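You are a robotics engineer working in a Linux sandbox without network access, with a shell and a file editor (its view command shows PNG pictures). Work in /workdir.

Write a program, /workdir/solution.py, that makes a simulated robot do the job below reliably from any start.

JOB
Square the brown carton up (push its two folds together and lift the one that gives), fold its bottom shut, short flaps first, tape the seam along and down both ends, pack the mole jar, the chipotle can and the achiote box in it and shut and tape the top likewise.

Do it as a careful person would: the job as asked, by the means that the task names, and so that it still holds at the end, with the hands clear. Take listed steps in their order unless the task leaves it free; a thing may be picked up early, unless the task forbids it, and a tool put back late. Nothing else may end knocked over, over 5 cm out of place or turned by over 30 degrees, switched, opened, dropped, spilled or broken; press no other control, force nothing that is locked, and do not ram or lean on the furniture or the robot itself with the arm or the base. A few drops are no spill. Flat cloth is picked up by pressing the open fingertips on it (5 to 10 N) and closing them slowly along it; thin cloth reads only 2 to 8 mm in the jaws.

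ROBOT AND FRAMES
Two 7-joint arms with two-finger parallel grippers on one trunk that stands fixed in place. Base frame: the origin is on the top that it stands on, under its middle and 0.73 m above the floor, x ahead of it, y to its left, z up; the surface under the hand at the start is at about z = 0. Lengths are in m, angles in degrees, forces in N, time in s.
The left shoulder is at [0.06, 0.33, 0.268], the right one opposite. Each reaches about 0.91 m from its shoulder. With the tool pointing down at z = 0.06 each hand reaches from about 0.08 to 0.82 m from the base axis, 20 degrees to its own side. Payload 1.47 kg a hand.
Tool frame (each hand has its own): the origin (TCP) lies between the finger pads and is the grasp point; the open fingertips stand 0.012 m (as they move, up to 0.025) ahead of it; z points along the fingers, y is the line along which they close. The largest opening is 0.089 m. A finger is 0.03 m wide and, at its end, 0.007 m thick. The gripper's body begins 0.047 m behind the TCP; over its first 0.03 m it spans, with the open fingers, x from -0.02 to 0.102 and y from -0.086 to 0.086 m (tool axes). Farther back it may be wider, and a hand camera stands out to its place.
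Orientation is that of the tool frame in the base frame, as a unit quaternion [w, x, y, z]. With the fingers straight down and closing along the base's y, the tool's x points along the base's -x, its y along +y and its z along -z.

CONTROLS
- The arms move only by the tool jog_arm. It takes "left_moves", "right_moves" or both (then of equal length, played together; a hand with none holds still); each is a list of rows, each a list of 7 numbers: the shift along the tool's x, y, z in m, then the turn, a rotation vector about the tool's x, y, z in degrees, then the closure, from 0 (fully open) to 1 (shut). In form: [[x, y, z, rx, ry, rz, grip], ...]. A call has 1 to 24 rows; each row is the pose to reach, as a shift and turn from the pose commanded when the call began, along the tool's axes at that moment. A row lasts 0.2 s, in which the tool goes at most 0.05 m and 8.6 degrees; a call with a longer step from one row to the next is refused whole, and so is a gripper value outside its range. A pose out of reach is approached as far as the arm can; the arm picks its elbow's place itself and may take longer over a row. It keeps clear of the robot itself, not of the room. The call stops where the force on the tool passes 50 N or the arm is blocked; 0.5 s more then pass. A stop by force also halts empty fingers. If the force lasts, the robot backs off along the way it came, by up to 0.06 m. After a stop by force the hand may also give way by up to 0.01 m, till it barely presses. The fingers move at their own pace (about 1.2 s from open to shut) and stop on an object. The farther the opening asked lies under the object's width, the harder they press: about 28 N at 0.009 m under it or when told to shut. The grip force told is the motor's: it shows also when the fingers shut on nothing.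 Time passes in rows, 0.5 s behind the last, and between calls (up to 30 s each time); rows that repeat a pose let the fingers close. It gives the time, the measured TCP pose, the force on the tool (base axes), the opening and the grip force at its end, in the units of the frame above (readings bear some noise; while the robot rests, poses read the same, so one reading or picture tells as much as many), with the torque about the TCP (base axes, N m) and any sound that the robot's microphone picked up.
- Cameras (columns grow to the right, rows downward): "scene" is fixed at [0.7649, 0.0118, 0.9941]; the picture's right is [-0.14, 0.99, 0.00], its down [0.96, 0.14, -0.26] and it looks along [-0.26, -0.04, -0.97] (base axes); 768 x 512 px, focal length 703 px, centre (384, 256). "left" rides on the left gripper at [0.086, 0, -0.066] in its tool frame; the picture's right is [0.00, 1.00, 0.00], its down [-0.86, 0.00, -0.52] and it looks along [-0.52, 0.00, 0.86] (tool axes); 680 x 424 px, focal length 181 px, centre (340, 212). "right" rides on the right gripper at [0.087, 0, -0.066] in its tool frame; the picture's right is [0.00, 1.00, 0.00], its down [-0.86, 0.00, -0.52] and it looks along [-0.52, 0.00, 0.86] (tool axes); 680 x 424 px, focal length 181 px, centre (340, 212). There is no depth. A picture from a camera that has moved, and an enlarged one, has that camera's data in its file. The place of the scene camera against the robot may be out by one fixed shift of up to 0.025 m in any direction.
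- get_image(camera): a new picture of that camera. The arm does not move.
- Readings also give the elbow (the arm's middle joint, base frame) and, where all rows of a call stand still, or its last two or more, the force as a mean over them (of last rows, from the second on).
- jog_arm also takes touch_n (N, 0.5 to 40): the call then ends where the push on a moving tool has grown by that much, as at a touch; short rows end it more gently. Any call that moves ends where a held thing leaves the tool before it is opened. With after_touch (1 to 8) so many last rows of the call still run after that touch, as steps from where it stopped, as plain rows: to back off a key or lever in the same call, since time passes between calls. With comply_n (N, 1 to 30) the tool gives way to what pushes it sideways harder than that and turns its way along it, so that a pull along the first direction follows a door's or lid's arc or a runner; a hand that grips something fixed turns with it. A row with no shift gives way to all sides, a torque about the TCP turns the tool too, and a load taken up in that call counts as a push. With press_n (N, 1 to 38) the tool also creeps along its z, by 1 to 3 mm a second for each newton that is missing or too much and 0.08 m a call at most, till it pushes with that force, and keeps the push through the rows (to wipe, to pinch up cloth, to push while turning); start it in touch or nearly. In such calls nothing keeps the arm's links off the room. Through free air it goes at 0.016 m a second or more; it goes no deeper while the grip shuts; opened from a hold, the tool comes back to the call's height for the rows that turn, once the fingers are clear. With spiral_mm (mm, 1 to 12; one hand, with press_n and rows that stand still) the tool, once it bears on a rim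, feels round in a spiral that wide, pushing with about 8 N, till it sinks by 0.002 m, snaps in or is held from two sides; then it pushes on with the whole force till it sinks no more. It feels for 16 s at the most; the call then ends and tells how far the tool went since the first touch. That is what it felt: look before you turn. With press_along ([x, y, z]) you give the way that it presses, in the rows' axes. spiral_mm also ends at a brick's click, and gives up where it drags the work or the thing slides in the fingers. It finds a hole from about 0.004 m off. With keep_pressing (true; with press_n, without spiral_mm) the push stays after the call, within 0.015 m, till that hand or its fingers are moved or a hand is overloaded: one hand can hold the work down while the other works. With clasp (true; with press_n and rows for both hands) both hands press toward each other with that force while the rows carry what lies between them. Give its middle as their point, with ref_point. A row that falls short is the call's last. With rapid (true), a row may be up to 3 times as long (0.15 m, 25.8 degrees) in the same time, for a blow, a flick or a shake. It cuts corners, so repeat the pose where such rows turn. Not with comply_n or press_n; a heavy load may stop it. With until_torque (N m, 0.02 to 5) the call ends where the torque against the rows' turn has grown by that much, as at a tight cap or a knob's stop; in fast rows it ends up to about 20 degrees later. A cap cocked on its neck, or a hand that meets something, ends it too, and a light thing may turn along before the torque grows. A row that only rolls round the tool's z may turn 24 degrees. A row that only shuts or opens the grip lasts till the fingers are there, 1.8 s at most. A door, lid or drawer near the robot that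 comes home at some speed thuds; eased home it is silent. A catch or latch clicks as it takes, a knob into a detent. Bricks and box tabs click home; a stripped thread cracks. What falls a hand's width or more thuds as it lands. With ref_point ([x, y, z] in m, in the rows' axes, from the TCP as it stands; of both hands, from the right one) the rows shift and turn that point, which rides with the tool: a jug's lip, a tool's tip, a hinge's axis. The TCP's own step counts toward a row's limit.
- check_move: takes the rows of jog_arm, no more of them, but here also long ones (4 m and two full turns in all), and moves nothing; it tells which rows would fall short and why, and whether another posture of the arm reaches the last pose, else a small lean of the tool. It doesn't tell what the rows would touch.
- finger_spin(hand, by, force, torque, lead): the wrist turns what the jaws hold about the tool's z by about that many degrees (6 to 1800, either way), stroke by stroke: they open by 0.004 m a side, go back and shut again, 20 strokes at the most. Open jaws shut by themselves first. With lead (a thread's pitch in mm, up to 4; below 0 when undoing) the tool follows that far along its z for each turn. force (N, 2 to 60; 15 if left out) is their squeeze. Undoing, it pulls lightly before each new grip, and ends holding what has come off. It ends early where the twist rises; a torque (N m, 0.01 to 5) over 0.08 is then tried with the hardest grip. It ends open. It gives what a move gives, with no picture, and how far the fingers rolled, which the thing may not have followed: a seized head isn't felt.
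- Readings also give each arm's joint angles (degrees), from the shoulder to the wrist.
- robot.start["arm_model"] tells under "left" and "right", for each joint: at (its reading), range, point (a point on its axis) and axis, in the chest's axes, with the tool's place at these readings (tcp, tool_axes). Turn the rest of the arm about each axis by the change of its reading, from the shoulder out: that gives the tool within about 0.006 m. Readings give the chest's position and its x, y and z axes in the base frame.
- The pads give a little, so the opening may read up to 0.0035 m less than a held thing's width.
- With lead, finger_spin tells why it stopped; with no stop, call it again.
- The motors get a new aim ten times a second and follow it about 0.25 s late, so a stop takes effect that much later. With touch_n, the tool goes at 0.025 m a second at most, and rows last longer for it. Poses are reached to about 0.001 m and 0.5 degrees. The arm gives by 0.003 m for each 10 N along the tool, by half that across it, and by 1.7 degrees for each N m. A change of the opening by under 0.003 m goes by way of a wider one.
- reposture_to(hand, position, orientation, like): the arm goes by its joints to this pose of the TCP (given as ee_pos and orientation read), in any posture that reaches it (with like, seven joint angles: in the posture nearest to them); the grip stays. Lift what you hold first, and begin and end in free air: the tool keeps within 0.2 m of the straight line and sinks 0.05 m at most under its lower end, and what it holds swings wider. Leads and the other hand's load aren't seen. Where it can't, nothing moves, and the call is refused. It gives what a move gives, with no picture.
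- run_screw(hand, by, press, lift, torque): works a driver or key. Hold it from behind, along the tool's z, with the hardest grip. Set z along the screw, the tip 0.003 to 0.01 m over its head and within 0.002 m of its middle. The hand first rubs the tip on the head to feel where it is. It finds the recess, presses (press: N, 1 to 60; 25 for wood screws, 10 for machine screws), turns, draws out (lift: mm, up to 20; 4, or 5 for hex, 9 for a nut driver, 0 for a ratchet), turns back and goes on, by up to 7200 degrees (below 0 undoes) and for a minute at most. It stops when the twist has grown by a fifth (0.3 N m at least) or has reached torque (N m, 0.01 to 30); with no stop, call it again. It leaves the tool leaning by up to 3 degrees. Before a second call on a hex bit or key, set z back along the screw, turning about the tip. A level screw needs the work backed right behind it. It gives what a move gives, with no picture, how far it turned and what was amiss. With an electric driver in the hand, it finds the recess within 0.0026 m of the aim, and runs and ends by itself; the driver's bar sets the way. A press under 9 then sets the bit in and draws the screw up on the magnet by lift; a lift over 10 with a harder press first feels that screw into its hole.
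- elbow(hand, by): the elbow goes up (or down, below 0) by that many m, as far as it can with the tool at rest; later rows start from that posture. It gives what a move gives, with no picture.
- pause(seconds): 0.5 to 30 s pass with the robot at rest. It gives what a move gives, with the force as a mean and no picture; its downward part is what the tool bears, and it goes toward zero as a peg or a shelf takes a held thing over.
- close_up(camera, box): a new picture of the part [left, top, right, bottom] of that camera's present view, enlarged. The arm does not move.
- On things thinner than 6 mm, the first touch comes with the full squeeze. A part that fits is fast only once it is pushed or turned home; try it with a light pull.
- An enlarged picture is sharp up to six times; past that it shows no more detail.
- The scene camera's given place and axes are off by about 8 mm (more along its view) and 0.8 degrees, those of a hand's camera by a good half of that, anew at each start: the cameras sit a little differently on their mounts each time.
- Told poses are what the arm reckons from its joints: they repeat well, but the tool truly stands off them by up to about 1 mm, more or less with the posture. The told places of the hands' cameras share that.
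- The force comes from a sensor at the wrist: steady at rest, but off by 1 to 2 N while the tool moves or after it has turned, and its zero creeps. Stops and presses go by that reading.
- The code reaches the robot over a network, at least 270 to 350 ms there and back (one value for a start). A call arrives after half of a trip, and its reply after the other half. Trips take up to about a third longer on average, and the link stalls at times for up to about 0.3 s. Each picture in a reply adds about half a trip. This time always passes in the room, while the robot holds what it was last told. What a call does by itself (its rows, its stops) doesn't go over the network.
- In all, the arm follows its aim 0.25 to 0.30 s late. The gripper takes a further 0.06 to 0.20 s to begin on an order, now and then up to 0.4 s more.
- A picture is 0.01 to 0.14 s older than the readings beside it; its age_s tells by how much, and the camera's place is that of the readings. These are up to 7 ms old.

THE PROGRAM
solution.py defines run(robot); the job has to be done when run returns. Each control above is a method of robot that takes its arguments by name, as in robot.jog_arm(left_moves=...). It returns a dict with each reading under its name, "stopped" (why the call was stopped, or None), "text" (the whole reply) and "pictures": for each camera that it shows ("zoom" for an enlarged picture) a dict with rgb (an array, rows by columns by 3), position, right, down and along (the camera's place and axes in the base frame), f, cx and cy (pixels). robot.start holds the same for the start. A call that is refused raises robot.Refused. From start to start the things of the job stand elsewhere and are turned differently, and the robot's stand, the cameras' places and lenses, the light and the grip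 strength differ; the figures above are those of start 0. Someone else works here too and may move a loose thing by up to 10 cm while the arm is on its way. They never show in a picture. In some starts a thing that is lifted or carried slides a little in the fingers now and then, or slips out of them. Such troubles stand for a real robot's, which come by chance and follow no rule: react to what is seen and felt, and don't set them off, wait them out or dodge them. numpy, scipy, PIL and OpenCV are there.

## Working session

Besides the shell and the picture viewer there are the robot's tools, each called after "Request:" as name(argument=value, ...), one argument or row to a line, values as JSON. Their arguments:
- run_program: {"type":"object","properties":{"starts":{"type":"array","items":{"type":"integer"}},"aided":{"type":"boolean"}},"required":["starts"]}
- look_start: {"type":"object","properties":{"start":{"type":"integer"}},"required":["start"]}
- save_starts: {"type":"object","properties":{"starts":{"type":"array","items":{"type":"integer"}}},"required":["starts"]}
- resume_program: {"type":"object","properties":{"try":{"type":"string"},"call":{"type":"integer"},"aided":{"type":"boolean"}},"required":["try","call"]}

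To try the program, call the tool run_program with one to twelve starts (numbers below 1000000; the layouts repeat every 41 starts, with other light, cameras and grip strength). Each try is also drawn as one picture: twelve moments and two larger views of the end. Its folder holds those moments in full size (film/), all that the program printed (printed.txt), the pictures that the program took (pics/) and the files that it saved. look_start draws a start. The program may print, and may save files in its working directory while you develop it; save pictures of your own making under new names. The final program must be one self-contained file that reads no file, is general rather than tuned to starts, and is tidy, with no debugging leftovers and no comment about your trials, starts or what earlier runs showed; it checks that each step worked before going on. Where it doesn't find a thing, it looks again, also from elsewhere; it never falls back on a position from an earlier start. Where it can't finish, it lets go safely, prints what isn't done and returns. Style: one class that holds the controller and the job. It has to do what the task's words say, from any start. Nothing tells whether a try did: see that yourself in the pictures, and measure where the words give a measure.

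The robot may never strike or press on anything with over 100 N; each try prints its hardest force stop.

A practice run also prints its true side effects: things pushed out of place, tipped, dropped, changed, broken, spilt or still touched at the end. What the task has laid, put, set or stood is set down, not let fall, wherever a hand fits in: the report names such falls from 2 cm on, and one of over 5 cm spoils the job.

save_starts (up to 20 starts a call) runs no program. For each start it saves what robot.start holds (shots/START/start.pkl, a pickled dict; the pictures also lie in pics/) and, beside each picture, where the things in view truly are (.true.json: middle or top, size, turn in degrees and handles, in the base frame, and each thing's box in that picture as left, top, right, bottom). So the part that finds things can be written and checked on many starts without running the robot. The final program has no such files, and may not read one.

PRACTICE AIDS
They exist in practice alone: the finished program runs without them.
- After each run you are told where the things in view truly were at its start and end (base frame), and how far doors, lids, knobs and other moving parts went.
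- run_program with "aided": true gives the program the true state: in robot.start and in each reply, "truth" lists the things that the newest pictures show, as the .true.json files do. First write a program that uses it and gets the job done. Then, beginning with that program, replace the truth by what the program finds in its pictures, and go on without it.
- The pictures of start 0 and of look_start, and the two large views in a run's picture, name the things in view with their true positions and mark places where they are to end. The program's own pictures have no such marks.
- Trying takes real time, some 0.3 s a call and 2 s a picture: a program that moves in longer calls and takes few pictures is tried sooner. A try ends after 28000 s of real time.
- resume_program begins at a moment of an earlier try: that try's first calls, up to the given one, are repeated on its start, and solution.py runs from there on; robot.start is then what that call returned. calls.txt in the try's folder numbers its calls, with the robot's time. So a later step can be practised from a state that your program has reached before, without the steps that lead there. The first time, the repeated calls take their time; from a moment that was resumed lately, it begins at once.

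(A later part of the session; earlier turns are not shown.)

View /tmp/m.png

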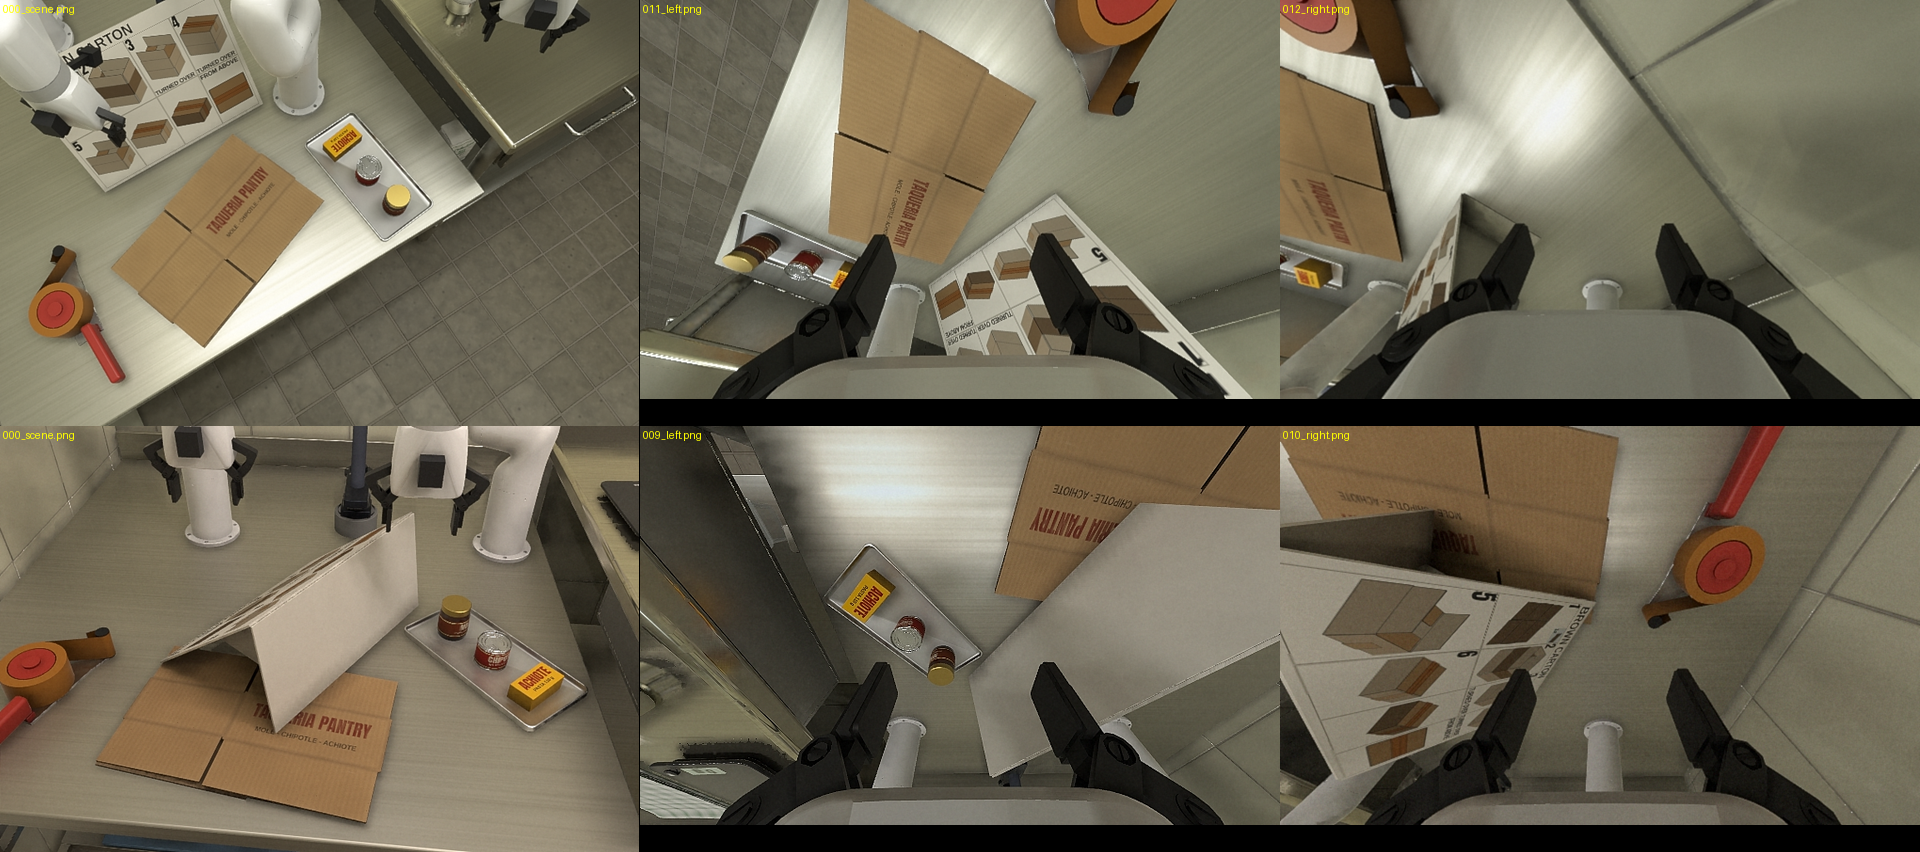

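```bash
cd /workdir; (timeout 280 python3 dev/dry17.py "(0.495,-0.14,111.)" > /tmp/a.txt 2>&1 &) ; timeout 280 python3 dev/dry17.py "(0.45,-0.17,90.)" > /tmp/b.txt 2>&1; sleep 2; tail -n 12 /tmp/a.txt | cut -c1-700; echo; tail -n 12 /tmp/b.txt | cut -c1-700; sed -n 28,206p src/a_geom.py
```

```text
{'carton': array([  0.495,  -0.14 , 111.   ]), 'leaflet': array([ 0.261, -0.107,  2.   ]), 'tape gun': array([   0.604,   -0.453, -175.   ]), 'tray': array([0.544, 0.216, 6.   ]), 'mole jar': array([  0.639,   0.226, -74.   ]), 'chipotle can': array([  0.544,   0.216, -92.   ]), 'achiote box': array([  0.449,   0.207, -80.   ])}
Traceback (most recent call last):
  File "/workdir/dev/dry17.py", line 21, in <module>
    print(dry.one((17,99)))
          ~~~~~~~^^^^^^^^^
  File "/workdir/dev/dry.py", line 77, in one
    try: f(); bad=False; break
         ~^^
  File "/tmp/dry_src_24.py", line 1208, in square
    if self.pose["carton"][3] > 81:
       ~~~~~~~~~~~~~~~~~~~^^^
IndexError: index 3 is out of bounds for axis 0 with size 3

{'carton': array([ 0.45, -0.17, 90.  ]), 'leaflet': array([ 0.261, -0.107,  2.   ]), 'tape gun': array([   0.604,   -0.453, -175.   ]), 'tray': array([0.544, 0.216, 6.   ]), 'mole jar': array([  0.639,   0.226, -74.   ]), 'chipotle can': array([  0.544,   0.216, -92.   ]), 'achiote box': array([  0.449,   0.207, -80.   ])}
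Traceback (most recent call last):
  File "/workdir/dev/dry17.py", line 21, in <module>
    print(dry.one((17,99)))
          ~~~~~~~^^^^^^^^^
  File "/workdir/dev/dry.py", line 77, in one
    try: f(); bad=False; break
         ~^^
  File "/tmp/dry_src_25.py", line 1208, in square
    if self.pose["carton"][3] > 81:
       ~~~~~~~~~~~~~~~~~~~^^^
IndexError: index 3 is out of bounds for axis 0 with size 3
    return np.linalg.norm(v, axis=-1)


def unit(v):
    v = np.asarray(v, float)
    return v / norm(v)[..., None]


def sin(degrees):
    return np.sin(np.radians(degrees))


def cos(degrees):
    return np.cos(np.radians(degrees))


def wrap(degrees, period=360):
    return (degrees + period / 2) % period - period / 2


def heading(v):
    return np.degrees(np.arctan2(v[1], v[0]))


def rot(axis, degrees):
    return Rotation.from_rotvec(unit(axis) * degrees, degrees=True).as_matrix()


def rotvec(R):
    return Rotation.from_matrix(R).as_rotvec(degrees=True)


def frame(z, x):
    """Axes with this z and with x as near to the given one as can be."""
    z, x = unit(z), np.asarray(x, float)
    x = unit(x - z * (x @ z))
    return np.column_stack([x, np.cross(z, x), z])


def steps_between(a, b, step, turn):
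    return max(1, int(np.ceil(max(norm(b[0] - a[0]) / step, norm(rotvec(a[1].T @ b[1])) / turn) - 1e-6)))


def between(a, b, n):
    """n poses (place, axes, grip) that lead evenly from a to b."""
    turn = rotvec(a[1].T @ b[1])
    return [(a[0] + (b[0] - a[0]) * i / n,
             a[1] @ Rotation.from_rotvec(turn * i / n, degrees=True).as_matrix(), b[2]) for i in range(1, n + 1)]


def densify(path, step=0.04, turn=12):
    return [path[0]] + [w for a, b in zip(path, path[1:]) for w in between(a, b, steps_between(a, b, step, turn))]


def block(centre, R, size):
    """An obstacle: a box with these axes."""
    return np.asarray(centre, float), R, np.asarray(size, float) / 2


def gap_to_blocks(centres, radii, blocks):
    """Least distance between balls (..., n, 3) and boxes."""
    gap = np.full(centres.shape[:-2], 1.0)
    for middle, R, half in blocks:
        d = np.abs((centres - middle) @ R) - half
        gap = np.minimum(gap, (norm(np.maximum(d, 0)) + np.minimum(d.max(-1), 0) - radii).min(-1))
    return gap


def gap_to_balls(centres, radii, others, other_radii):
    square = ((centres ** 2).sum(-1)[..., :, None] + (others ** 2).sum(-1)[..., None, :]
              - 2 * centres @ np.swapaxes(others, -1, -2))
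    return (np.sqrt(np.maximum(square, 0)) - radii[:, None] - other_radii).min((-1, -2))


# -------------------------------------------------------------- kinematics

OPENING = 0.0888
TIP = 0.025  # the shut fingertips stand this far ahead of the TCP
AWKWARD = vec(5, 0, 8, 0, 3, 0, 1) * 1e-4  # what each degree of a joint takes off a posture's mark

# Balls that cover the left arm: link, place from the shoulder with all joints at zero, radius.
# The right arm is its mirror image.
ARM_BALLS = np.array([
    (0, 0, 0, 0, .055), (1, 0, -.088, 0, .058), (1, 0, -.085, .07, .05), (1, 0, -.06, .13, .05),
    (1, 0, 0, .17, .05), (2, .02, 0, .24, .05), (2, .0525, 0, .293, .048), (3, .0525, .075, .293, .048),
    (3, .015, .07, .34, .045), (3, -.025, .045, .39, .045), (3, -.025, 0, .43, .043), (4, -.025, 0, .5, .043),
    (4, -.025, .06, .555, .036), (4, -.025, .06, .635, .042), (5, -.025, 0, .635, .043),
    (5, -.065, 0, .635, .043), (5, -.105, 0, .63, .048), (5, -.101, 0, .69, .044)])


def fingertip(grip):
    """How far a pad stands beside the TCP, and its tip ahead of it."""
    return OPENING / 2 * (1 - grip), TIP - 0.013 * (1 - grip) ** 2.4


def hand_balls(grip):
    """Balls (x, y, z, radius in the tool frame) that cover a gripper and its camera."""
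    half, tip = fingertip(grip)
    balls = [(0, 0, -.155, .044), (-.044, 0, -.088, .019), (-.044, 0, -.11, .019),
             (.092, 0, -.076, .024), (.06, 0, -.105, .012)]
    for s in (-1, 1):
        balls += [(0, s * .028, -.068, .026), (0, s * .024, -.095, .03), (0, s * .014, -.125, .037),
                  (0, s * (half + .004), tip - .032, .015), (0, s * (half + .008), tip - .052, .015),
                  (0, s * (.036 + .77 * half), -.052 - .3 * half, .017)]
        balls += [(x, s * (half + .003), tip - .007, .007) for x in (-.008, .008)]
    return np.array(balls)


def poke(point, out, lean, grip=1.0, turn=np.eye(3), edge=0.0):
    """The tool pose with the fingertips at a point, leaning out to the side that its camera is on.

    With edge, the point lies that far from the middle of the tips toward the camera."""
    R = turn @ frame(-UP * cos(lean) - out * sin(lean), out)
    return point - R @ vec(edge, 0, fingertip(grip)[1]), R, grip


def moved(pose, by, grip=None):
    return pose[0] + by, pose[1], pose[2] if grip is None else grip


class Arm:
    """Kinematics of one arm, for many postures (n, 7) at once."""

    def __init__(self, model, chest):
        self.at, self.range = np.array(model["at"]), np.array(model["range"]).T
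        self.points, self.axes = np.array(model["point"]) + chest, unit(model["axis"])
        self.tcp = np.array(model["tcp"]) + chest
        self.tool = Rotation.from_matrix(np.array(model["tool_axes"]).T).as_matrix()
        self.skew = np.cross(np.eye(3)[None], self.axes[:, None])
        self.link, self.radii = ARM_BALLS[:, 0].astype(int), ARM_BALLS[:, 4]
        R, t = self.links(np.zeros((1, 7)))
        places = self.points[0] + ARM_BALLS[:, 1:4] * (1, np.sign(self.points[0, 1]), 1)
        self.local = np.einsum("sji,sj->si", R[0, self.link], places - t[0, self.link])

    def links(self, q):
        angle = (q - self.at)[..., None, None]
        R = np.eye(3) + sin(angle) * self.skew + (1 - cos(angle)) * (self.skew @ self.skew)
        t = self.points - np.einsum("nkij,kj->nki", R, self.points)
        for k in range(1, 7):
            t[:, k] = t[:, k - 1] + np.einsum("nij,nj->ni", R[:, k - 1], t[:, k])
            R[:, k] = R[:, k - 1] @ R[:, k]
        return R, t

    def pose(self, q):
        R, t = self.links(q)
        return R[:, 6] @ self.tcp + t[:, 6], R[:, 6] @ self.tool

    def balls(self, q):
        R, t = self.links(q)
        return np.einsum("nsij,sj->nsi", R[:, self.link], self.local) + t[:, self.link]

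    def solve(self, q, place, axes, rounds, turned=True):
        """Moves the postures to a tool pose, or only to its place, by the least joint motion; also gives the error left."""
        for k in range(rounds + 1):
            R, t = self.links(q)
            tcp = R[:, 6] @ self.tcp + t[:, 6]
            twist = Rotation.from_matrix(axes @ np.swapaxes(R[:, 6] @ self.tool, 1, 2)).as_rotvec()
            error = np.hstack([place - tcp, twist * turned])
            if k == rounds or np.abs(error).max() < 3e-4:
                break
            spin = np.einsum("nkij,kj->nki", R, self.axes)
            lever = tcp[:, None] - np.einsum("nkij,kj->nki", R, self.points) - t
            Jt = np.concatenate([np.cross(spin, lever), spin * turned], 2)
            dq = np.degrees(Jt @ np.linalg.solve(np.swapaxes(Jt, 1, 2) @ Jt + 2e-5 * np.eye(6), error[..., None]))[..., 0]
            dq *= np.minimum(1, 25 / (np.abs(dq).max(1, keepdims=True) + 1e-9))
            q = np.clip(q + dq, *self.range)
        return q, np.abs(error).max(1)

    def postures(self, place, axes, near, rng, tries=120):
        """Distinct postures that reach a tool pose."""
        seeds = rng.uniform([-100, -60, -110, 40, -170, -70, -170], [100, 70, 110, 150, 170, 130, 170], (tries, 7))
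        q, error = self.solve(np.vstack([near, near + rng.normal(0, 20, (15, 7)), seeds]), place, axes, 22)
        q = q[(error < 1e-3) & (np.abs(q[:, 0]) < 115) & (np.abs(q[:, 2]) < 115)]
        return q[np.sort(np.unique(np.round(q / 14), axis=0, return_index=True)[1])]

    def slack(self, q):
        """Degrees left to the nearest joint limit, to a stretched elbow or to a locked shoulder."""
        return np.minimum.reduce([np.minimum(q - self.range[0], self.range[1] - q).min(-1), q[..., 3] - 30,
                                  np.hypot(q[..., 1], np.abs(q[..., 2]) - 90) - 5])
```

```bash
cd /workdir && sed -e '/^print/d' -e 's/; o\["carton"\]=np.array(eval(sys.argv\[1\])); return o/; return o/' dev/dry17.py > dev/frame17.py && cat > /tmp/map17.py <<'E'
import sys; sys.path.insert(0,'/workdir/dev')
from frame17 import *
from functools import partial
ns,d=dry.make(17); vec=ns['vec']
for n,p in dry.true(ns,17).items(): d.note(n,p)
d.fence((.09,.02)); d.table_end=.535
def table(title,form,up,needs,heads,xs=(.40,.46,.52),ys=(-.24,-.16,-.08)):
    d.form,d.upright=form,up; print(title,' '.join('%.2f,%.2f'%(x,y) for x in xs for y in ys))
    for h in heads:
        o=''
        for x in xs:
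            for y in ys:
                p=d.off_leaflet(vec(x,y,h)); d.note('carton',p)
                o+=' '+'/'.join('%2d'%np.clip(round(10*d.choose(partial(w,p),op)[1]),-9,9) for w,op in needs())
            o+=' |'
        print('%4d'%h,o,flush=True)
def hold(height,lean):
    return lambda: d.clasp_needs(lambda p: ([(vec(*p[:2],height),p[2],0)],.124,lean))
if sys.argv[1]=='a':
    print('gun',[(t,round(d.hold_for_gun([(t,False)],.4)[1],2)) for t in (0,-6,-12,-18,-24,-30)])
    for k,f in enumerate(('lying tube','tall','lying')):
        table('tip%d'%k,f,False,lambda: d.clasp_needs(partial(d.tipping,*d.tips()[k])),(50,65,80,95))
    table('hold tall','tall',False,hold(.155,16),(10,25,40,100,115,130))
else:
    table('hold low','low',True,hold(.075,16),(10,25,40,100,115,130))
    d.gun_tilt=-18
    for up in (False,True):
        table('short/long/strip',['tube','open'][up],up,lambda: [(partial(d.short_flap_way,0,150,.07),(0,12,24)),(d.long_flap_way,[None]),(d.strip_way,[None])],(50,65,80,95,110))
    table('stow','open',True,lambda: [(partial(d.stow_way,n),[None]) for n in ns['GOODS']],(50,80,110))
E
(timeout 400 python3 /tmp/map17.py a > /tmp/a.txt 2>&1 &) ; timeout 400 python3 /tmp/map17.py b > /tmp/b.txt 2>&1; sleep 15; cat /tmp/a.txt /tmp/b.txt
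```

```text
gun [(0, -9.0), (-6, -9.0), (-12, np.float64(-0.41)), (-18, np.float64(0.72)), (-24, np.float64(1.0)), (-30, np.float64(1.0))]
tip0 0.40,-0.24 0.40,-0.16 0.40,-0.08 0.46,-0.24 0.46,-0.16 0.46,-0.08 0.52,-0.24 0.52,-0.16 0.52,-0.08
  50   7/-3  7/ 2  7/-3 |  6/-2  7/ 2  7/-3 |  7/-1  7/-3  6/-1 |
  65   7/ 0  7/ 1  7/-4 |  7/ 0  6/ 3  7/ 0 |  6/-1  7/ 3  7/ 5 |
  80   4/ 1  2/ 4  0/ 5 |  4/ 1  2/ 0  1/ 1 |  7/ 1  6/-1  4/ 0 |
  95   3/ 2  1/-2 -3/ 0 |  5/-9  1/ 1 -3/ 3 |  5/-9  1/-9  1/-9 |
tip1 0.40,-0.24 0.40,-0.16 0.40,-0.08 0.46,-0.24 0.46,-0.16 0.46,-0.08 0.52,-0.24 0.52,-0.16 0.52,-0.08
  50   6/-1  9/-1  7/-4 |  7/-3  8/-2  7/-5 |  7/-5  8/ 0  7/-4 |
  65   6/-1  5/-1  4/ 0 |  9/-3  6/-1  5/-4 |  6/-4  7/-3  6/ 5 |
hold low 0.40,-0.24 0.40,-0.16 0.40,-0.08 0.46,-0.24 0.46,-0.16 0.46,-0.08 0.52,-0.24 0.52,-0.16 0.52,-0.08
  10   9/-2  9/-6  9/-6 |  9/-5  9/-7  9/-8 |  9/ 7  9/ 8  9/ 9 |
  25   9/ 9  9/-7  9/-7 |  9/ 9  9/-5  9/-4 |  9/ 9  9/ 9  9/ 6 |
  40   9/ 9  9/ 9  7/ 2 |  9/ 9  9/ 8  9/ 8 |  9/ 8  9/ 7  9/ 8 |
 100   8/ 7  7/ 9  8/ 9 |  6/ 6  7/ 9  8/ 9 |  8/ 3  9/ 9  6/ 9 |
 115   9/ 6  6/ 9  5/ 9 |  9/ 6  6/ 9  8/ 9 |  9/ 5  8/ 9  6/ 9 |
 130   7/ 4  5/ 9  4/ 9 |  9/-2  7/ 8  5/ 9 |  9/-9  9/-9  6/-9 |
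short/long/strip 0.40,-0.24 0.40,-0.16 0.40,-0.08 0.46,-0.24 0.46,-0.16 0.46,-0.08 0.52,-0.24 0.52,-0.16 0.52,-0.08
  50   9/ 9/-9  9/ 7/-9  8/ 8/-9 |  9/ 9/-2  9/ 7/-6  9/ 8/-4 |  8/ 6/ 1  9/ 6/ 0  7/ 6/-6 |
  65   9/ 8/-9  8/ 8/-8  7/ 5/-8 |  9/ 5/-2  9/ 5/-6  8/ 5/-6 |  7/ 5/-1  8/ 5/ 0  9/ 6/ 1 |
  80   8/ 5/-9  5/ 5/-9  5/ 5/-9 |  5/ 5/-8  6/ 5/-5  6/ 5/-9 |  4/ 5/ 1  5/ 5/-2  4/ 6/-1 |
  95   6/ 5/-9  6/ 5/-8  3/ 4/-9 |  6/ 5/-1  6/ 5/ 0  5/ 5/-1 | -9/-9/ 4 -2/-9/ 5  0/-1/ 5 |
 110   5/ 5/-2  4/ 5/-1  3/ 5/-7 | -3/-9/ 4  4/-9/ 3  5/-4/ 2 | -9/-9/ 7 -9/-9/ 6 -9/-9/ 6 |
short/long/strip 0.40,-0.24 0.40,-0.16 0.40,-0.08 0.46,-0.24 0.46,-0.16 0.46,-0.08 0.52,-0.24 0.52,-0.16 0.52,-0.08
  50   9/ 9/-9  7/ 8/-9  6/ 8/-9 |  9/ 8/-9  9/ 9/-9  8/ 8/-9 |  9/ 6/-9  9/ 6/-7  9/ 6/-8 |
  65   9/ 5/-9  6/ 7/-9  4/ 4/-9 |  9/ 4/-9  9/ 8/-9  5/ 7/-9 |  9/ 5/-5  9/ 6/-6  9/ 6/-5 |
  80   9/ 5/-9  7/ 6/-9  5/ 4/-9 |  9/ 5/-9  6/ 5/-9  8/ 5/-9 |  6/ 5/ 3  7/ 5/-4  5/ 6/-7 |
  95   7/ 5/-7  7/ 3/-9  6/ 3/-9 |  4/ 5/-6  7/ 4/-9  5/ 4/-3 |  5/-8/-1  3/ 4/-1  4/ 5/ 0 |
 110   5/ 5/-9  6/ 4/-9  4/ 1/-8 |  4/-9/-2  3/ 4/-1  4/ 4/-3 | -9/-9/ 5 -9/-9/ 2 -9/-9/-1 |
stow 0.40,-0.24 0.40,-0.16 0.40,-0.08 0.46,-0.24 0.46,-0.16 0.46,-0.08 0.52,-0.24 0.52,-0.16 0.52,-0.08
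  50   8/ 9/ 3  3/ 9/ 3  2/ 7/ 6 |  7/ 9/ 7  5/ 9/ 6  4/ 8/ 7 |  4/ 9/ 3  5/ 9/ 6  6/ 9/ 4 |
  80   7/ 9/ 4  6/ 9/ 3  5/ 7/ 4 |  6/ 9/ 3  4/ 9/ 3  3/ 9/ 4 |  5/ 9/ 3  8/ 9/ 3  9/ 9/ 6 |
 110   4/ 9/ 5  7/ 9/ 4  6/ 7/ 4 |  4/ 9/ 4  6/ 9/ 4  3/ 9/ 4 |  5/ 9/ 4  3/ 9/ 4  5/ 9/ 3 |
```

```bash
cd /workdir && sed -n '7,$p' /tmp/a.txt; python3 - <<'E'
s=open('/tmp/map17.py').read(); s=s[:s.index("if sys.argv[1]")]
s+='''d.gun_tilt=-16; up=sys.argv[1]=='b'
table('short/long/strip',['tube','open'][up],up,lambda: [(partial(d.short_flap_way,0,150,.07),(0,12,24)),(d.long_flap_way,[None]),(d.strip_way,[None])],(50,58,66,74,82,90,98),(.5,.54,.58),(-.23,-.18,-.12))
'''
open('/tmp/map17b.py','w').write(s)
E
(timeout 400 python3 /tmp/map17b.py a > /tmp/a.txt 2>&1 &) ; timeout 400 python3 /tmp/map17b.py b > /tmp/b.txt 2>&1; sleep 5; cat /tmp/a.txt /tmp/b.txt
```

```text
tip1 0.40,-0.24 0.40,-0.16 0.40,-0.08 0.46,-0.24 0.46,-0.16 0.46,-0.08 0.52,-0.24 0.52,-0.16 0.52,-0.08
  50   6/-1  9/-1  7/-4 |  7/-3  8/-2  7/-5 |  7/-5  8/ 0  7/-4 |
  65   6/-1  5/-1  4/ 0 |  9/-3  6/-1  5/-4 |  6/-4  7/-3  6/ 5 |
  80   3/-2  0/-2  0/ 2 |  5/-1  2/-1  1/ 1 |  8/-9  6/-5  4/-3 |
  95   6/ 0 -1/-4 -9/ 0 |  5/-9  1/-9 -7/-8 |  5/-9  3/-9  0/-9 |
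tip2 0.40,-0.24 0.40,-0.16 0.40,-0.08 0.46,-0.24 0.46,-0.16 0.46,-0.08 0.52,-0.24 0.52,-0.16 0.52,-0.08
  50   8/-7  7/-8  6/-9 |  7/-4  6/ 0  8/-7 |  7/-6  6/-3  7/-7 |
short/long/strip 0.50,-0.23 0.50,-0.18 0.50,-0.12 0.54,-0.23 0.54,-0.18 0.54,-0.12 0.58,-0.23 0.58,-0.18 0.58,-0.12
  50   9/ 6/ 0  9/ 6/ 0  9/ 6/ 0 |  8/ 6/ 3  9/ 6/ 4  9/ 6/ 3 |  7/ 6/ 7  8/ 6/ 5  8/ 6/ 6 |
  58   9/ 5/ 0  9/ 5/ 1  9/ 6/ 1 |  8/ 6/ 4  9/ 6/ 4  8/ 6/ 4 |  6/ 6/ 2  7/ 6/ 7  6/ 6/ 5 |
  66   7/ 5/-8  7/ 5/-1  6/ 6/ 1 |  7/ 5/ 1  6/ 6/ 0  7/ 6/ 5 |  4/ 6/ 2  5/ 6/ 4  3/ 6/ 3 |
  74   6/ 5/-5  7/ 5/-6  7/ 5/ 1 |  6/ 5/ 0  6/ 5/-1  6/ 6/-1 | -9/-1/ 6 -3/ 3/ 0 -1/ 5/-1 |
  82   7/ 5/-2  5/ 5/-3  6/ 5/-5 |  4/ 3/ 4  5/ 5/ 3  6/ 5/-3 | -9/-9/ 8 -9/-9/ 8 -9/-9/ 3 |
  90   4/ 5/ 1  7/ 5/ 0  4/ 5/ 0 | -9/-9/ 6 -9/-9/ 6 -9/-5/ 6 | -9/-9/ 7 -9/-9/ 8 -9/-9/ 6 |
  98  -2/-9/ 2  3/-9/ 1  4/ 0/ 2 | -9/-9/ 4 -9/-9/ 9 -9/-9/ 8 | -9/-9/ 2 -9/-9/ 8 -9/-9/ 5 |
  80   2/-1  1/ 0 -3/ 4 |  3/-2  0/ 0  0/ 0 |  6/-9  5/-4  3/-6 |
  95   3/-5  0/ 0 -9/ 0 |  2/-9  0/-3 -8/-2 |  3/-9  3/-9 -5/-9 |
hold tall 0.40,-0.24 0.40,-0.16 0.40,-0.08 0.46,-0.24 0.46,-0.16 0.46,-0.08 0.52,-0.24 0.52,-0.16 0.52,-0.08
  10   9/-7  9/-9  9/-9 |  9/-2  9/-1  9/ 1 |  9/ 9  9/ 9  9/ 9 |
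short/long/strip 0.50,-0.23 0.50,-0.18 0.50,-0.12 0.54,-0.23 0.54,-0.18 0.54,-0.12 0.58,-0.23 0.58,-0.18 0.58,-0.12
  50   9/ 7/-9  9/ 8/-9  9/ 8/-9 |  9/ 6/-8  9/ 6/-7  9/ 6/-3 |  9/ 6/ 2  9/ 6/ 2  9/ 6/ 3 |
  58   9/ 5/-9  9/ 5/-9  9/ 5/-9 |  8/ 6/-5  9/ 6/-3  9/ 6/-3 |  7/ 6/-9  7/ 6/ 1  9/ 6/ 3 |
  66   9/ 6/-9  9/ 5/-9  9/ 6/-9 |  9/ 5/-1  9/ 6/-1  9/ 6/-1 |  7/ 6/ 1  9/ 6/-9  9/ 6/ 4 |
  74   8/ 5/-7  9/ 5/-9  8/ 6/-5 |  7/ 6/-5  9/ 6/-6  8/ 6/-2 |  5/ 6/-1  7/ 5/-1  7/ 6/-8 |
  82   5/ 5/-8  8/ 5/-7  5/ 5/-9 |  6/ 5/ 1  4/ 6/-1  6/ 6/-1 |  1/-9/ 0  4/-5/ 1  4/-1/-2 |
  90   7/ 5/-6  8/ 5/-5  5/ 5/-5 |  6/-4/ 2  4/ 2/ 1  4/ 5/-1 | -9/-9/-1 -9/-9/-2 -9/-9/-2 |
  98   5/ 1/-1  5/ 5/-4  4/ 5/-3 | -9/-9/-1 -2/-9/ 0  2/-9/ 0 | -9/-9/ 0 -9/-9/-4 -9/-9/-4 |
```

```bash
cd /workdir && pkill -f map17; python3 - <<'E'
import sys; sys.path.insert(0,'dev')
from ed import *
sub('c_motion','''        self.free = -0.6, 0.46  # between these y the table is known to be free of the room
        self.table_end = None  # how far out the carton's middle may stand
''','''        self.facing = np.eye(3)  # the table's axes: out toward its edge, to the left and up
        self.free = -0.6, 0.46  # how far to the right and left the table is known to be free of the room
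        self.table_end = None  # how far out on it the carton's middle may stand
''')
sub('d_find','''            self.reach([{h: (vec(self.near_side(h), -0.08 + apart * SIDE[h], height), frame(ahead * X - UP, X), 0.0) for h in free}])
''','''            middle = 0.25 * self.facing[1, 0] - 0.08
            self.reach([{h: (vec(self.near_side(h), middle + apart * SIDE[h], height), frame(ahead * X - UP, X), 0.0) for h in free}])
''',
'''        sides = [middle[1] + s * np.abs(R[1]) @ half for name, blocks in self.things.items()
''','''        out, aside, _ = self.facing.T
        sides = [middle @ aside + s * np.abs(aside @ R) @ half for name, blocks in self.things.items()
''','''arm.points[0, 0] - 0.18 for arm''','''arm.points[0] @ out - 0.18 for arm''',
'''        self.things["room"] = [block((0.3, right - 0.1, 0.5), np.eye(3), (2, 0.2, 2)),
                               block((0.3, left + 0.5, 0.07), np.eye(3), (1.4, 1, 0.2)),
                               block((0.3, left + 0.56, 0.1), np.eye(3), (1.4, 1, 0.28)),
                               block((0, 0, 0.5), np.eye(3), (0.08, 0.08, 1)),
                               block((back - 0.1, 0, 0.5), np.eye(3), (0.2, 3, 2))]
''','''        self.things["room"] = [block(self.facing @ middle, self.facing, size) for middle, size in (
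            ((0.3, right - 0.1, 0.5), (2, 0.2, 2)), ((0.3, left + 0.5, 0.07), (1.4, 1, 0.2)), ((0.3, left + 0.56, 0.1), (1.4, 1, 0.28)),
            ((0, 0, 0.5), (0.08, 0.08, 1)), ((back - 0.1, 0, 0.5), (0.2, 3, 2)))]
''',
'''        self.table_end = pose[0] + 0.04
''','',
'''        self.fence((0.09, 0.02))
''','''        # The table stands square or cornerwise to the robot: the things on it tell which.
        bearing = heading(sum(self.pose[name] for name in ("carton", "tape gun", "chipotle can")))
        self.facing = rot(UP, 45 * round((bearing + 8) / 45))
        self.table_end = (pose @ self.facing)[0] + 0.04
        self.fence((0.09, 0.02))
''',
'max(pose[0] - self.table_end, 0)','max((pose @ self.facing)[0] - self.table_end, 0)',
'''            out = pose[0] + 0.45 * abs(cos(pose[2])) if headings is TAPING else 0
            return abs(far - 0.58) + 0.2 * abs(pose[1]) + 3 * self.crowding(pose) + out
''','''            out, aside, turn = pose @ self.facing
            return abs(far - 0.58) + 0.2 * abs(aside) + 3 * self.crowding(pose) + (out + 0.45 * abs(cos(turn))) * (headings is TAPING)
''',
'''(0.015, 0.04, 0.075, 0.11)):
            pose = self.off_leaflet(vec(0.43 + margin, y, now[2] + wrap(turn - now[2], 180)), margin)
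            places.append((cost(pose) + 0.012 * rank, pose))
''','''(0.015, 0.04, 0.075, 0.11, 0.15)):
            pose = self.off_leaflet(self.facing @ vec(0.43 + margin, y, now[2] + wrap(turn - now[2], 180)), margin)
            if gap_to_blocks(self.rim(pose), 0, self.blocks(("carton", "table", "leaflet"))) > 0.015:
                places.append((cost(pose) + 0.012 * rank, pose))
''',
'''        for pose in places if headings is TAPING else places[:9] + places[9:60:3]:
''','''        for number, pose in enumerate(places if headings is TAPING else places[:9] + places[9::3]):
''','''if best > (0.4 if headings is TAPING else 0.5):''','''if best > (0.4 if headings is TAPING else 0.5 if number < 26 else 0.3):''')
sub('e_job','''    def slide(self, name, way, options, newtons):
        """Presses the right hand's fingertips on''','''    def slide(self, hand, name, way, options, newtons):
        """Presses a hand's fingertips on''',
'''            return [{"right": w} for w in (moved(first, (0.18''','''            return [{hand: w} for w in (moved(first, (0.18''',
'''        if not self.press("right", -UP, newtons, self.force("right"), 0.0005, 0.025):''','''        if not self.press(hand, -UP, newtons, self.force(hand), 0.0005, 0.025):''',
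'''        self.go("right", moved(end["right"], (self.aim["right"][0] - end["right"][0]) * UP), step=0.008, turn=2, touch_n=14)
        self.shift("right", 0.08 * UP)
''','''        self.go(hand, moved(end[hand], (self.aim[hand][0] - end[hand][0]) * UP), step=0.008, turn=2, touch_n=14)
        self.shift(hand, 0.08 * UP)
''','self.slide("tape gun", draw_in','self.slide("right", "tape gun", draw_in',
'''"""Slides the flat carton aside if the fingers have no room at its folds."""''','''"""Slides the flat carton round if it lies too far askew, and aside if the fingers have no room at its folds."""''',
'''        print("room", room(now))  # DEV
        if room(now) > 0.004:
            return
''','''        askew = wrap(now[2] - 90, 180)
        print("room", room(now))  # DEV
        if abs(askew) > 45:
            now = now + (0, 0, 22 * np.sign(askew) - askew)
        elif room(now) > 0.004:
            return
''','''print("drag", goal - now, room(goal))  # DEV''','''print("drag", goal - now, room(goal))  # DEV DRY''',
'''self.slide("carton", way, [goal], 7)''','''self.slide("left" if now[1] > 0.1 else "right", "carton", way, [goal], 7)''',
'''            for aside, x in product((0, 0.04, -0.04, 0.08, 0.12), (goal[0], 0.52, goal[0] + 0.04, goal[0] + 0.09)) if not last else ():
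                stop = self.off_leaflet(vec(min(x, max(goal[0], self.table_end)), goal[1] + aside, 90 + 45 * np.sign(lead) - skew))
''','''            for y, x in product((0, 0.04, -0.04, 0.08, 0.12), (out, 0.52, out + 0.04, out + 0.09)) if not last else ():
                stop = self.off_leaflet(self.facing @ vec(min(x, max(out, self.table_end)), aside + y, 90 + 45 * np.sign(lead) - skew))
''','''        for _ in range(7):
            now =''','''        out, aside, _ = goal @ self.facing
        for _ in range(7):
            now =''')
sub('b_sight','(18, 14, 10, 5, 0, -6, -12), [','(18, 14, 10, 5, 0, -6, -12, -17), [')
s=open('dev/dry.py').read()
s=s.replace("s.fence((.09,.02)); s.table_end=s.pose['carton'][0]+.04; s.stand_back()","s.fence(); s.stand_back(); s.facing=ns['rot'](ns['UP'],45*(start==17)); s.free=(-.6,.46); s.fence((.09,.02)); s.table_end=(s.pose['carton']@s.facing)[0]+.04")
s=s.replace("          for d.failures in range(3):\n","          for d.failures in range(3 if k>1 else 1):\n")
open('dev/dry.py','w').write(s)
import dry,numpy as np
ns=dry.load()
print(sorted(round(float(ns['heading'](sum(dry.true(ns,k)[n] for n in ("carton","tape gun","chipotle can"))))) for k in range(41)))
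print(sorted(round(float(dry.true(ns,k)['carton'][2])) for k in range(41)))
E
time python3 dev/dry.py 17,4 | cut -c1-600
```

```text
[-14, -13, -13, -12, -12, -12, -12, -11, -11, -11, -11, -11, -11, -10, -10, -9, -9, -9, -9, -8, -8, -8, -8, -8, -8, -7, -7, -7, -7, -6, -6, -6, -6, -5, -5, -4, -4, -3, -3, -2, 32]
[65, 75, 75, 76, 77, 78, 78, 78, 78, 78, 79, 81, 83, 84, 85, 85, 85, 86, 86, 88, 90, 90, 90, 90, 91, 93, 93, 93, 95, 96, 96, 98, 99, 101, 107, 107, 107, 118, 122, 123, 156]
17: cpu 215
   [1] drag [0 0 0] 0.010863221873577182
   [3] place 0.26 [ 0.53 0.233 123 ] (0.53 0.23 123)
   [4] reach 0.15 left carton gap 0.012 ball 17 slack 28 haste 7 [ 3 -11 -2 153 -4 10 125]; reach 0.15 right carton gap 0.012 ball 17 slack 27 haste 7 [37 39 10 57 5 59 95] <12> (0.53 0.23 123) <12>
   [9] place 0.33 [ 0.516 0.304 -85 ]
   [10] place 0.31 [ 0.467 0.297 -95 ]
   [14] place 0.34 [ 0.537 0.283 -57 ] (0.54 0.28 123) <12>
   [18] reach 0.12 right leaflet gap 0.011 ball 12 slack 38 haste 16 [27 50 5 68 43 54 56] (0.54 0.28 123) <12>
4: cpu 54
   [1] drag [0.02 0 0 ] 0.0170495354647848 (0.51 -0.06 95) <14> (0.46 -0.09 95) <13> (0.48 -0.12 102) <10>
   [18] reach -0.25 left leaflet gap 0.066 ball 14 slack -3 haste 20 [32 67 -7 27 22 91 73]; TROUBLE the left arm has no room to work ['turn_round', 'set_for_tape', 'swivel', 'carry', 'approach'] (0.48 -0.12 102) <10>
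real	3m42.862s
user	4m29.999s
sys	0m0.356s
```

```bash
cd /workdir && python3 - <<'E'
import sys; sys.path.insert(0,'dev')
from ed import *
sub('c_motion','''            mark, track = self.plan(hand, [step[hand] for step in steps], avoid)
''','''            for tries in (160, 900):
                mark, track = self.plan(hand, [step[hand] for step in steps], avoid, tries)
                if mark > 0.15:
                    break
''')
E
P=runs/068_start192090/pics; python3 mont.py 3 640 $P/146_left.png $P/163_left.png $P/183_left.png $P/217_left.png $P/147_right.png $P/256_right.png; python3 - <<'E'
import json
for n in (146,163,183,217,255,276): 
    j=json.load(open('/workdir/runs/068_start192090/pics/%d_left.json'%n)); print(n,j.get('position'),j.get('along'))
E
ls runs/068_start601882/pics | grep png | tail -32 | tr '\n' ' '
```

```text
146 [0.4941, 0.1276, 0.2036] [0.0733, -0.9549, -0.2877]
163 [0.4944, 0.1274, 0.2109] [0.0742, -0.9555, -0.2857]
183 [0.4945, 0.1273, 0.211] [0.0738, -0.9556, -0.2854]
217 [0.5468, 0.0799, 0.4974] [-0.0801, -0.0004, -0.9968]
255 [0.5468, 0.08, 0.4972] [-0.0801, -0.0004, -0.9968]
276 [0.5468, 0.08, 0.4972] [-0.0801, -0.0004, -0.9968]
525_right.png 529_right.png 532_right.png 557_scene.png 558_left.png 559_right.png 563_scene.png 564_left.png 565_right.png 582_scene.png 583_left.png 584_right.png 602_scene.png 603_left.png 604_right.png 618_scene.png 619_left.png 620_right.png 627_scene.png 628_right.png 632_right.png 640_right.png 668_scene.png 669_left.png 670_right.png 677_scene.png 678_right.png 682_right.png 690_right.png 722_scene.png 723_left.png 724_right.png 
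```

View /tmp/m.png

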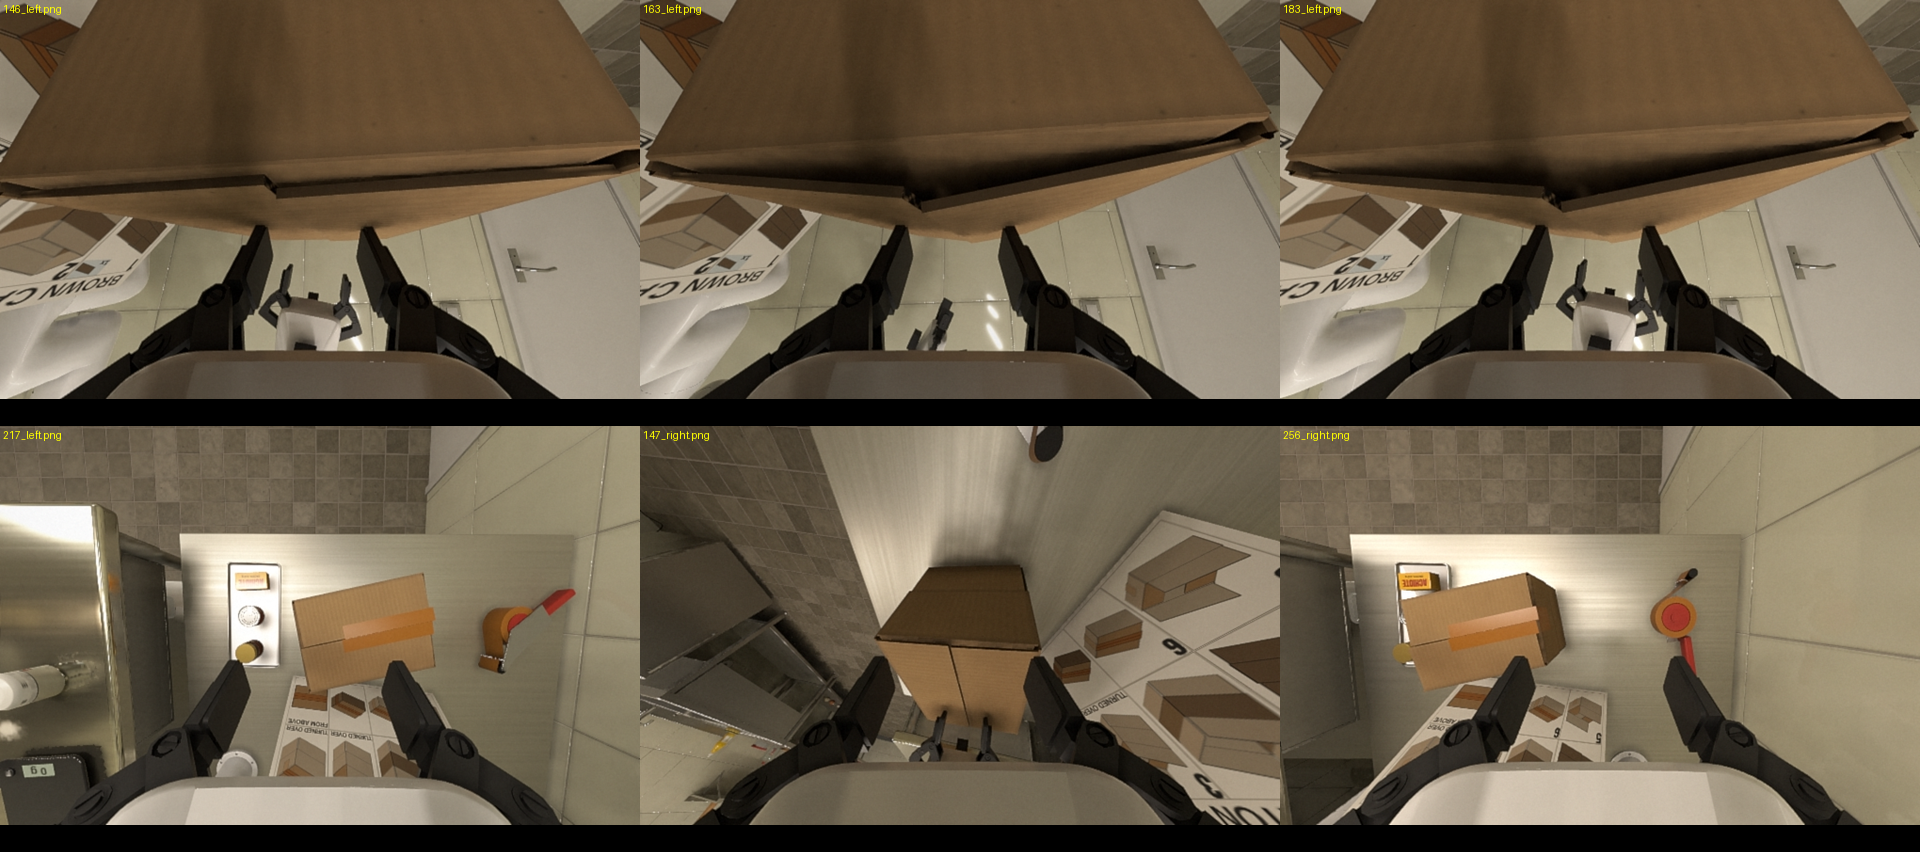

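```bash
cd /workdir && grep -n "for tries in" src/c_motion.py && python3 - <<'E'
import sys; sys.path.insert(0,'dev')
from ed import *
sub('e_job','''        self.go("left", self.hold_pose(self.pose["carton"], -0.007), step=0.003)
        self.holding_down = True
''','''        self.holding_down = True

    def bear_down(self):
        """Brings the left hand to the height at which it presses the long flaps flat."""
        self.shift("left", (self.hold_pose(self.pose["carton"], -0.007)[0] - self.aim["left"][0]) * UP, step=0.003)
        print("bear", self.force("left"))  # DEV
''','''                self.hold_down()
            self.bring_gun()
''','''                self.hold_down()
            self.bear_down()
            self.bring_gun()
''')
E
python3 build.py final; python3 dev/lint.py; ./go.sh 0 99; rm -rf src_069; cp -r src src_069; (nohup python3 dev/dry.py $(python3 -c "print(','.join(str(k) for k in list(range(18,41))+list(range(17)) if k!=38))") > /tmp/dry_all.txt 2>&1 &)
```

```text
305:            for tries in (160, 900):
1767 lines; longest 149 prints 3 open( 0 DEV 0 truth 0
```

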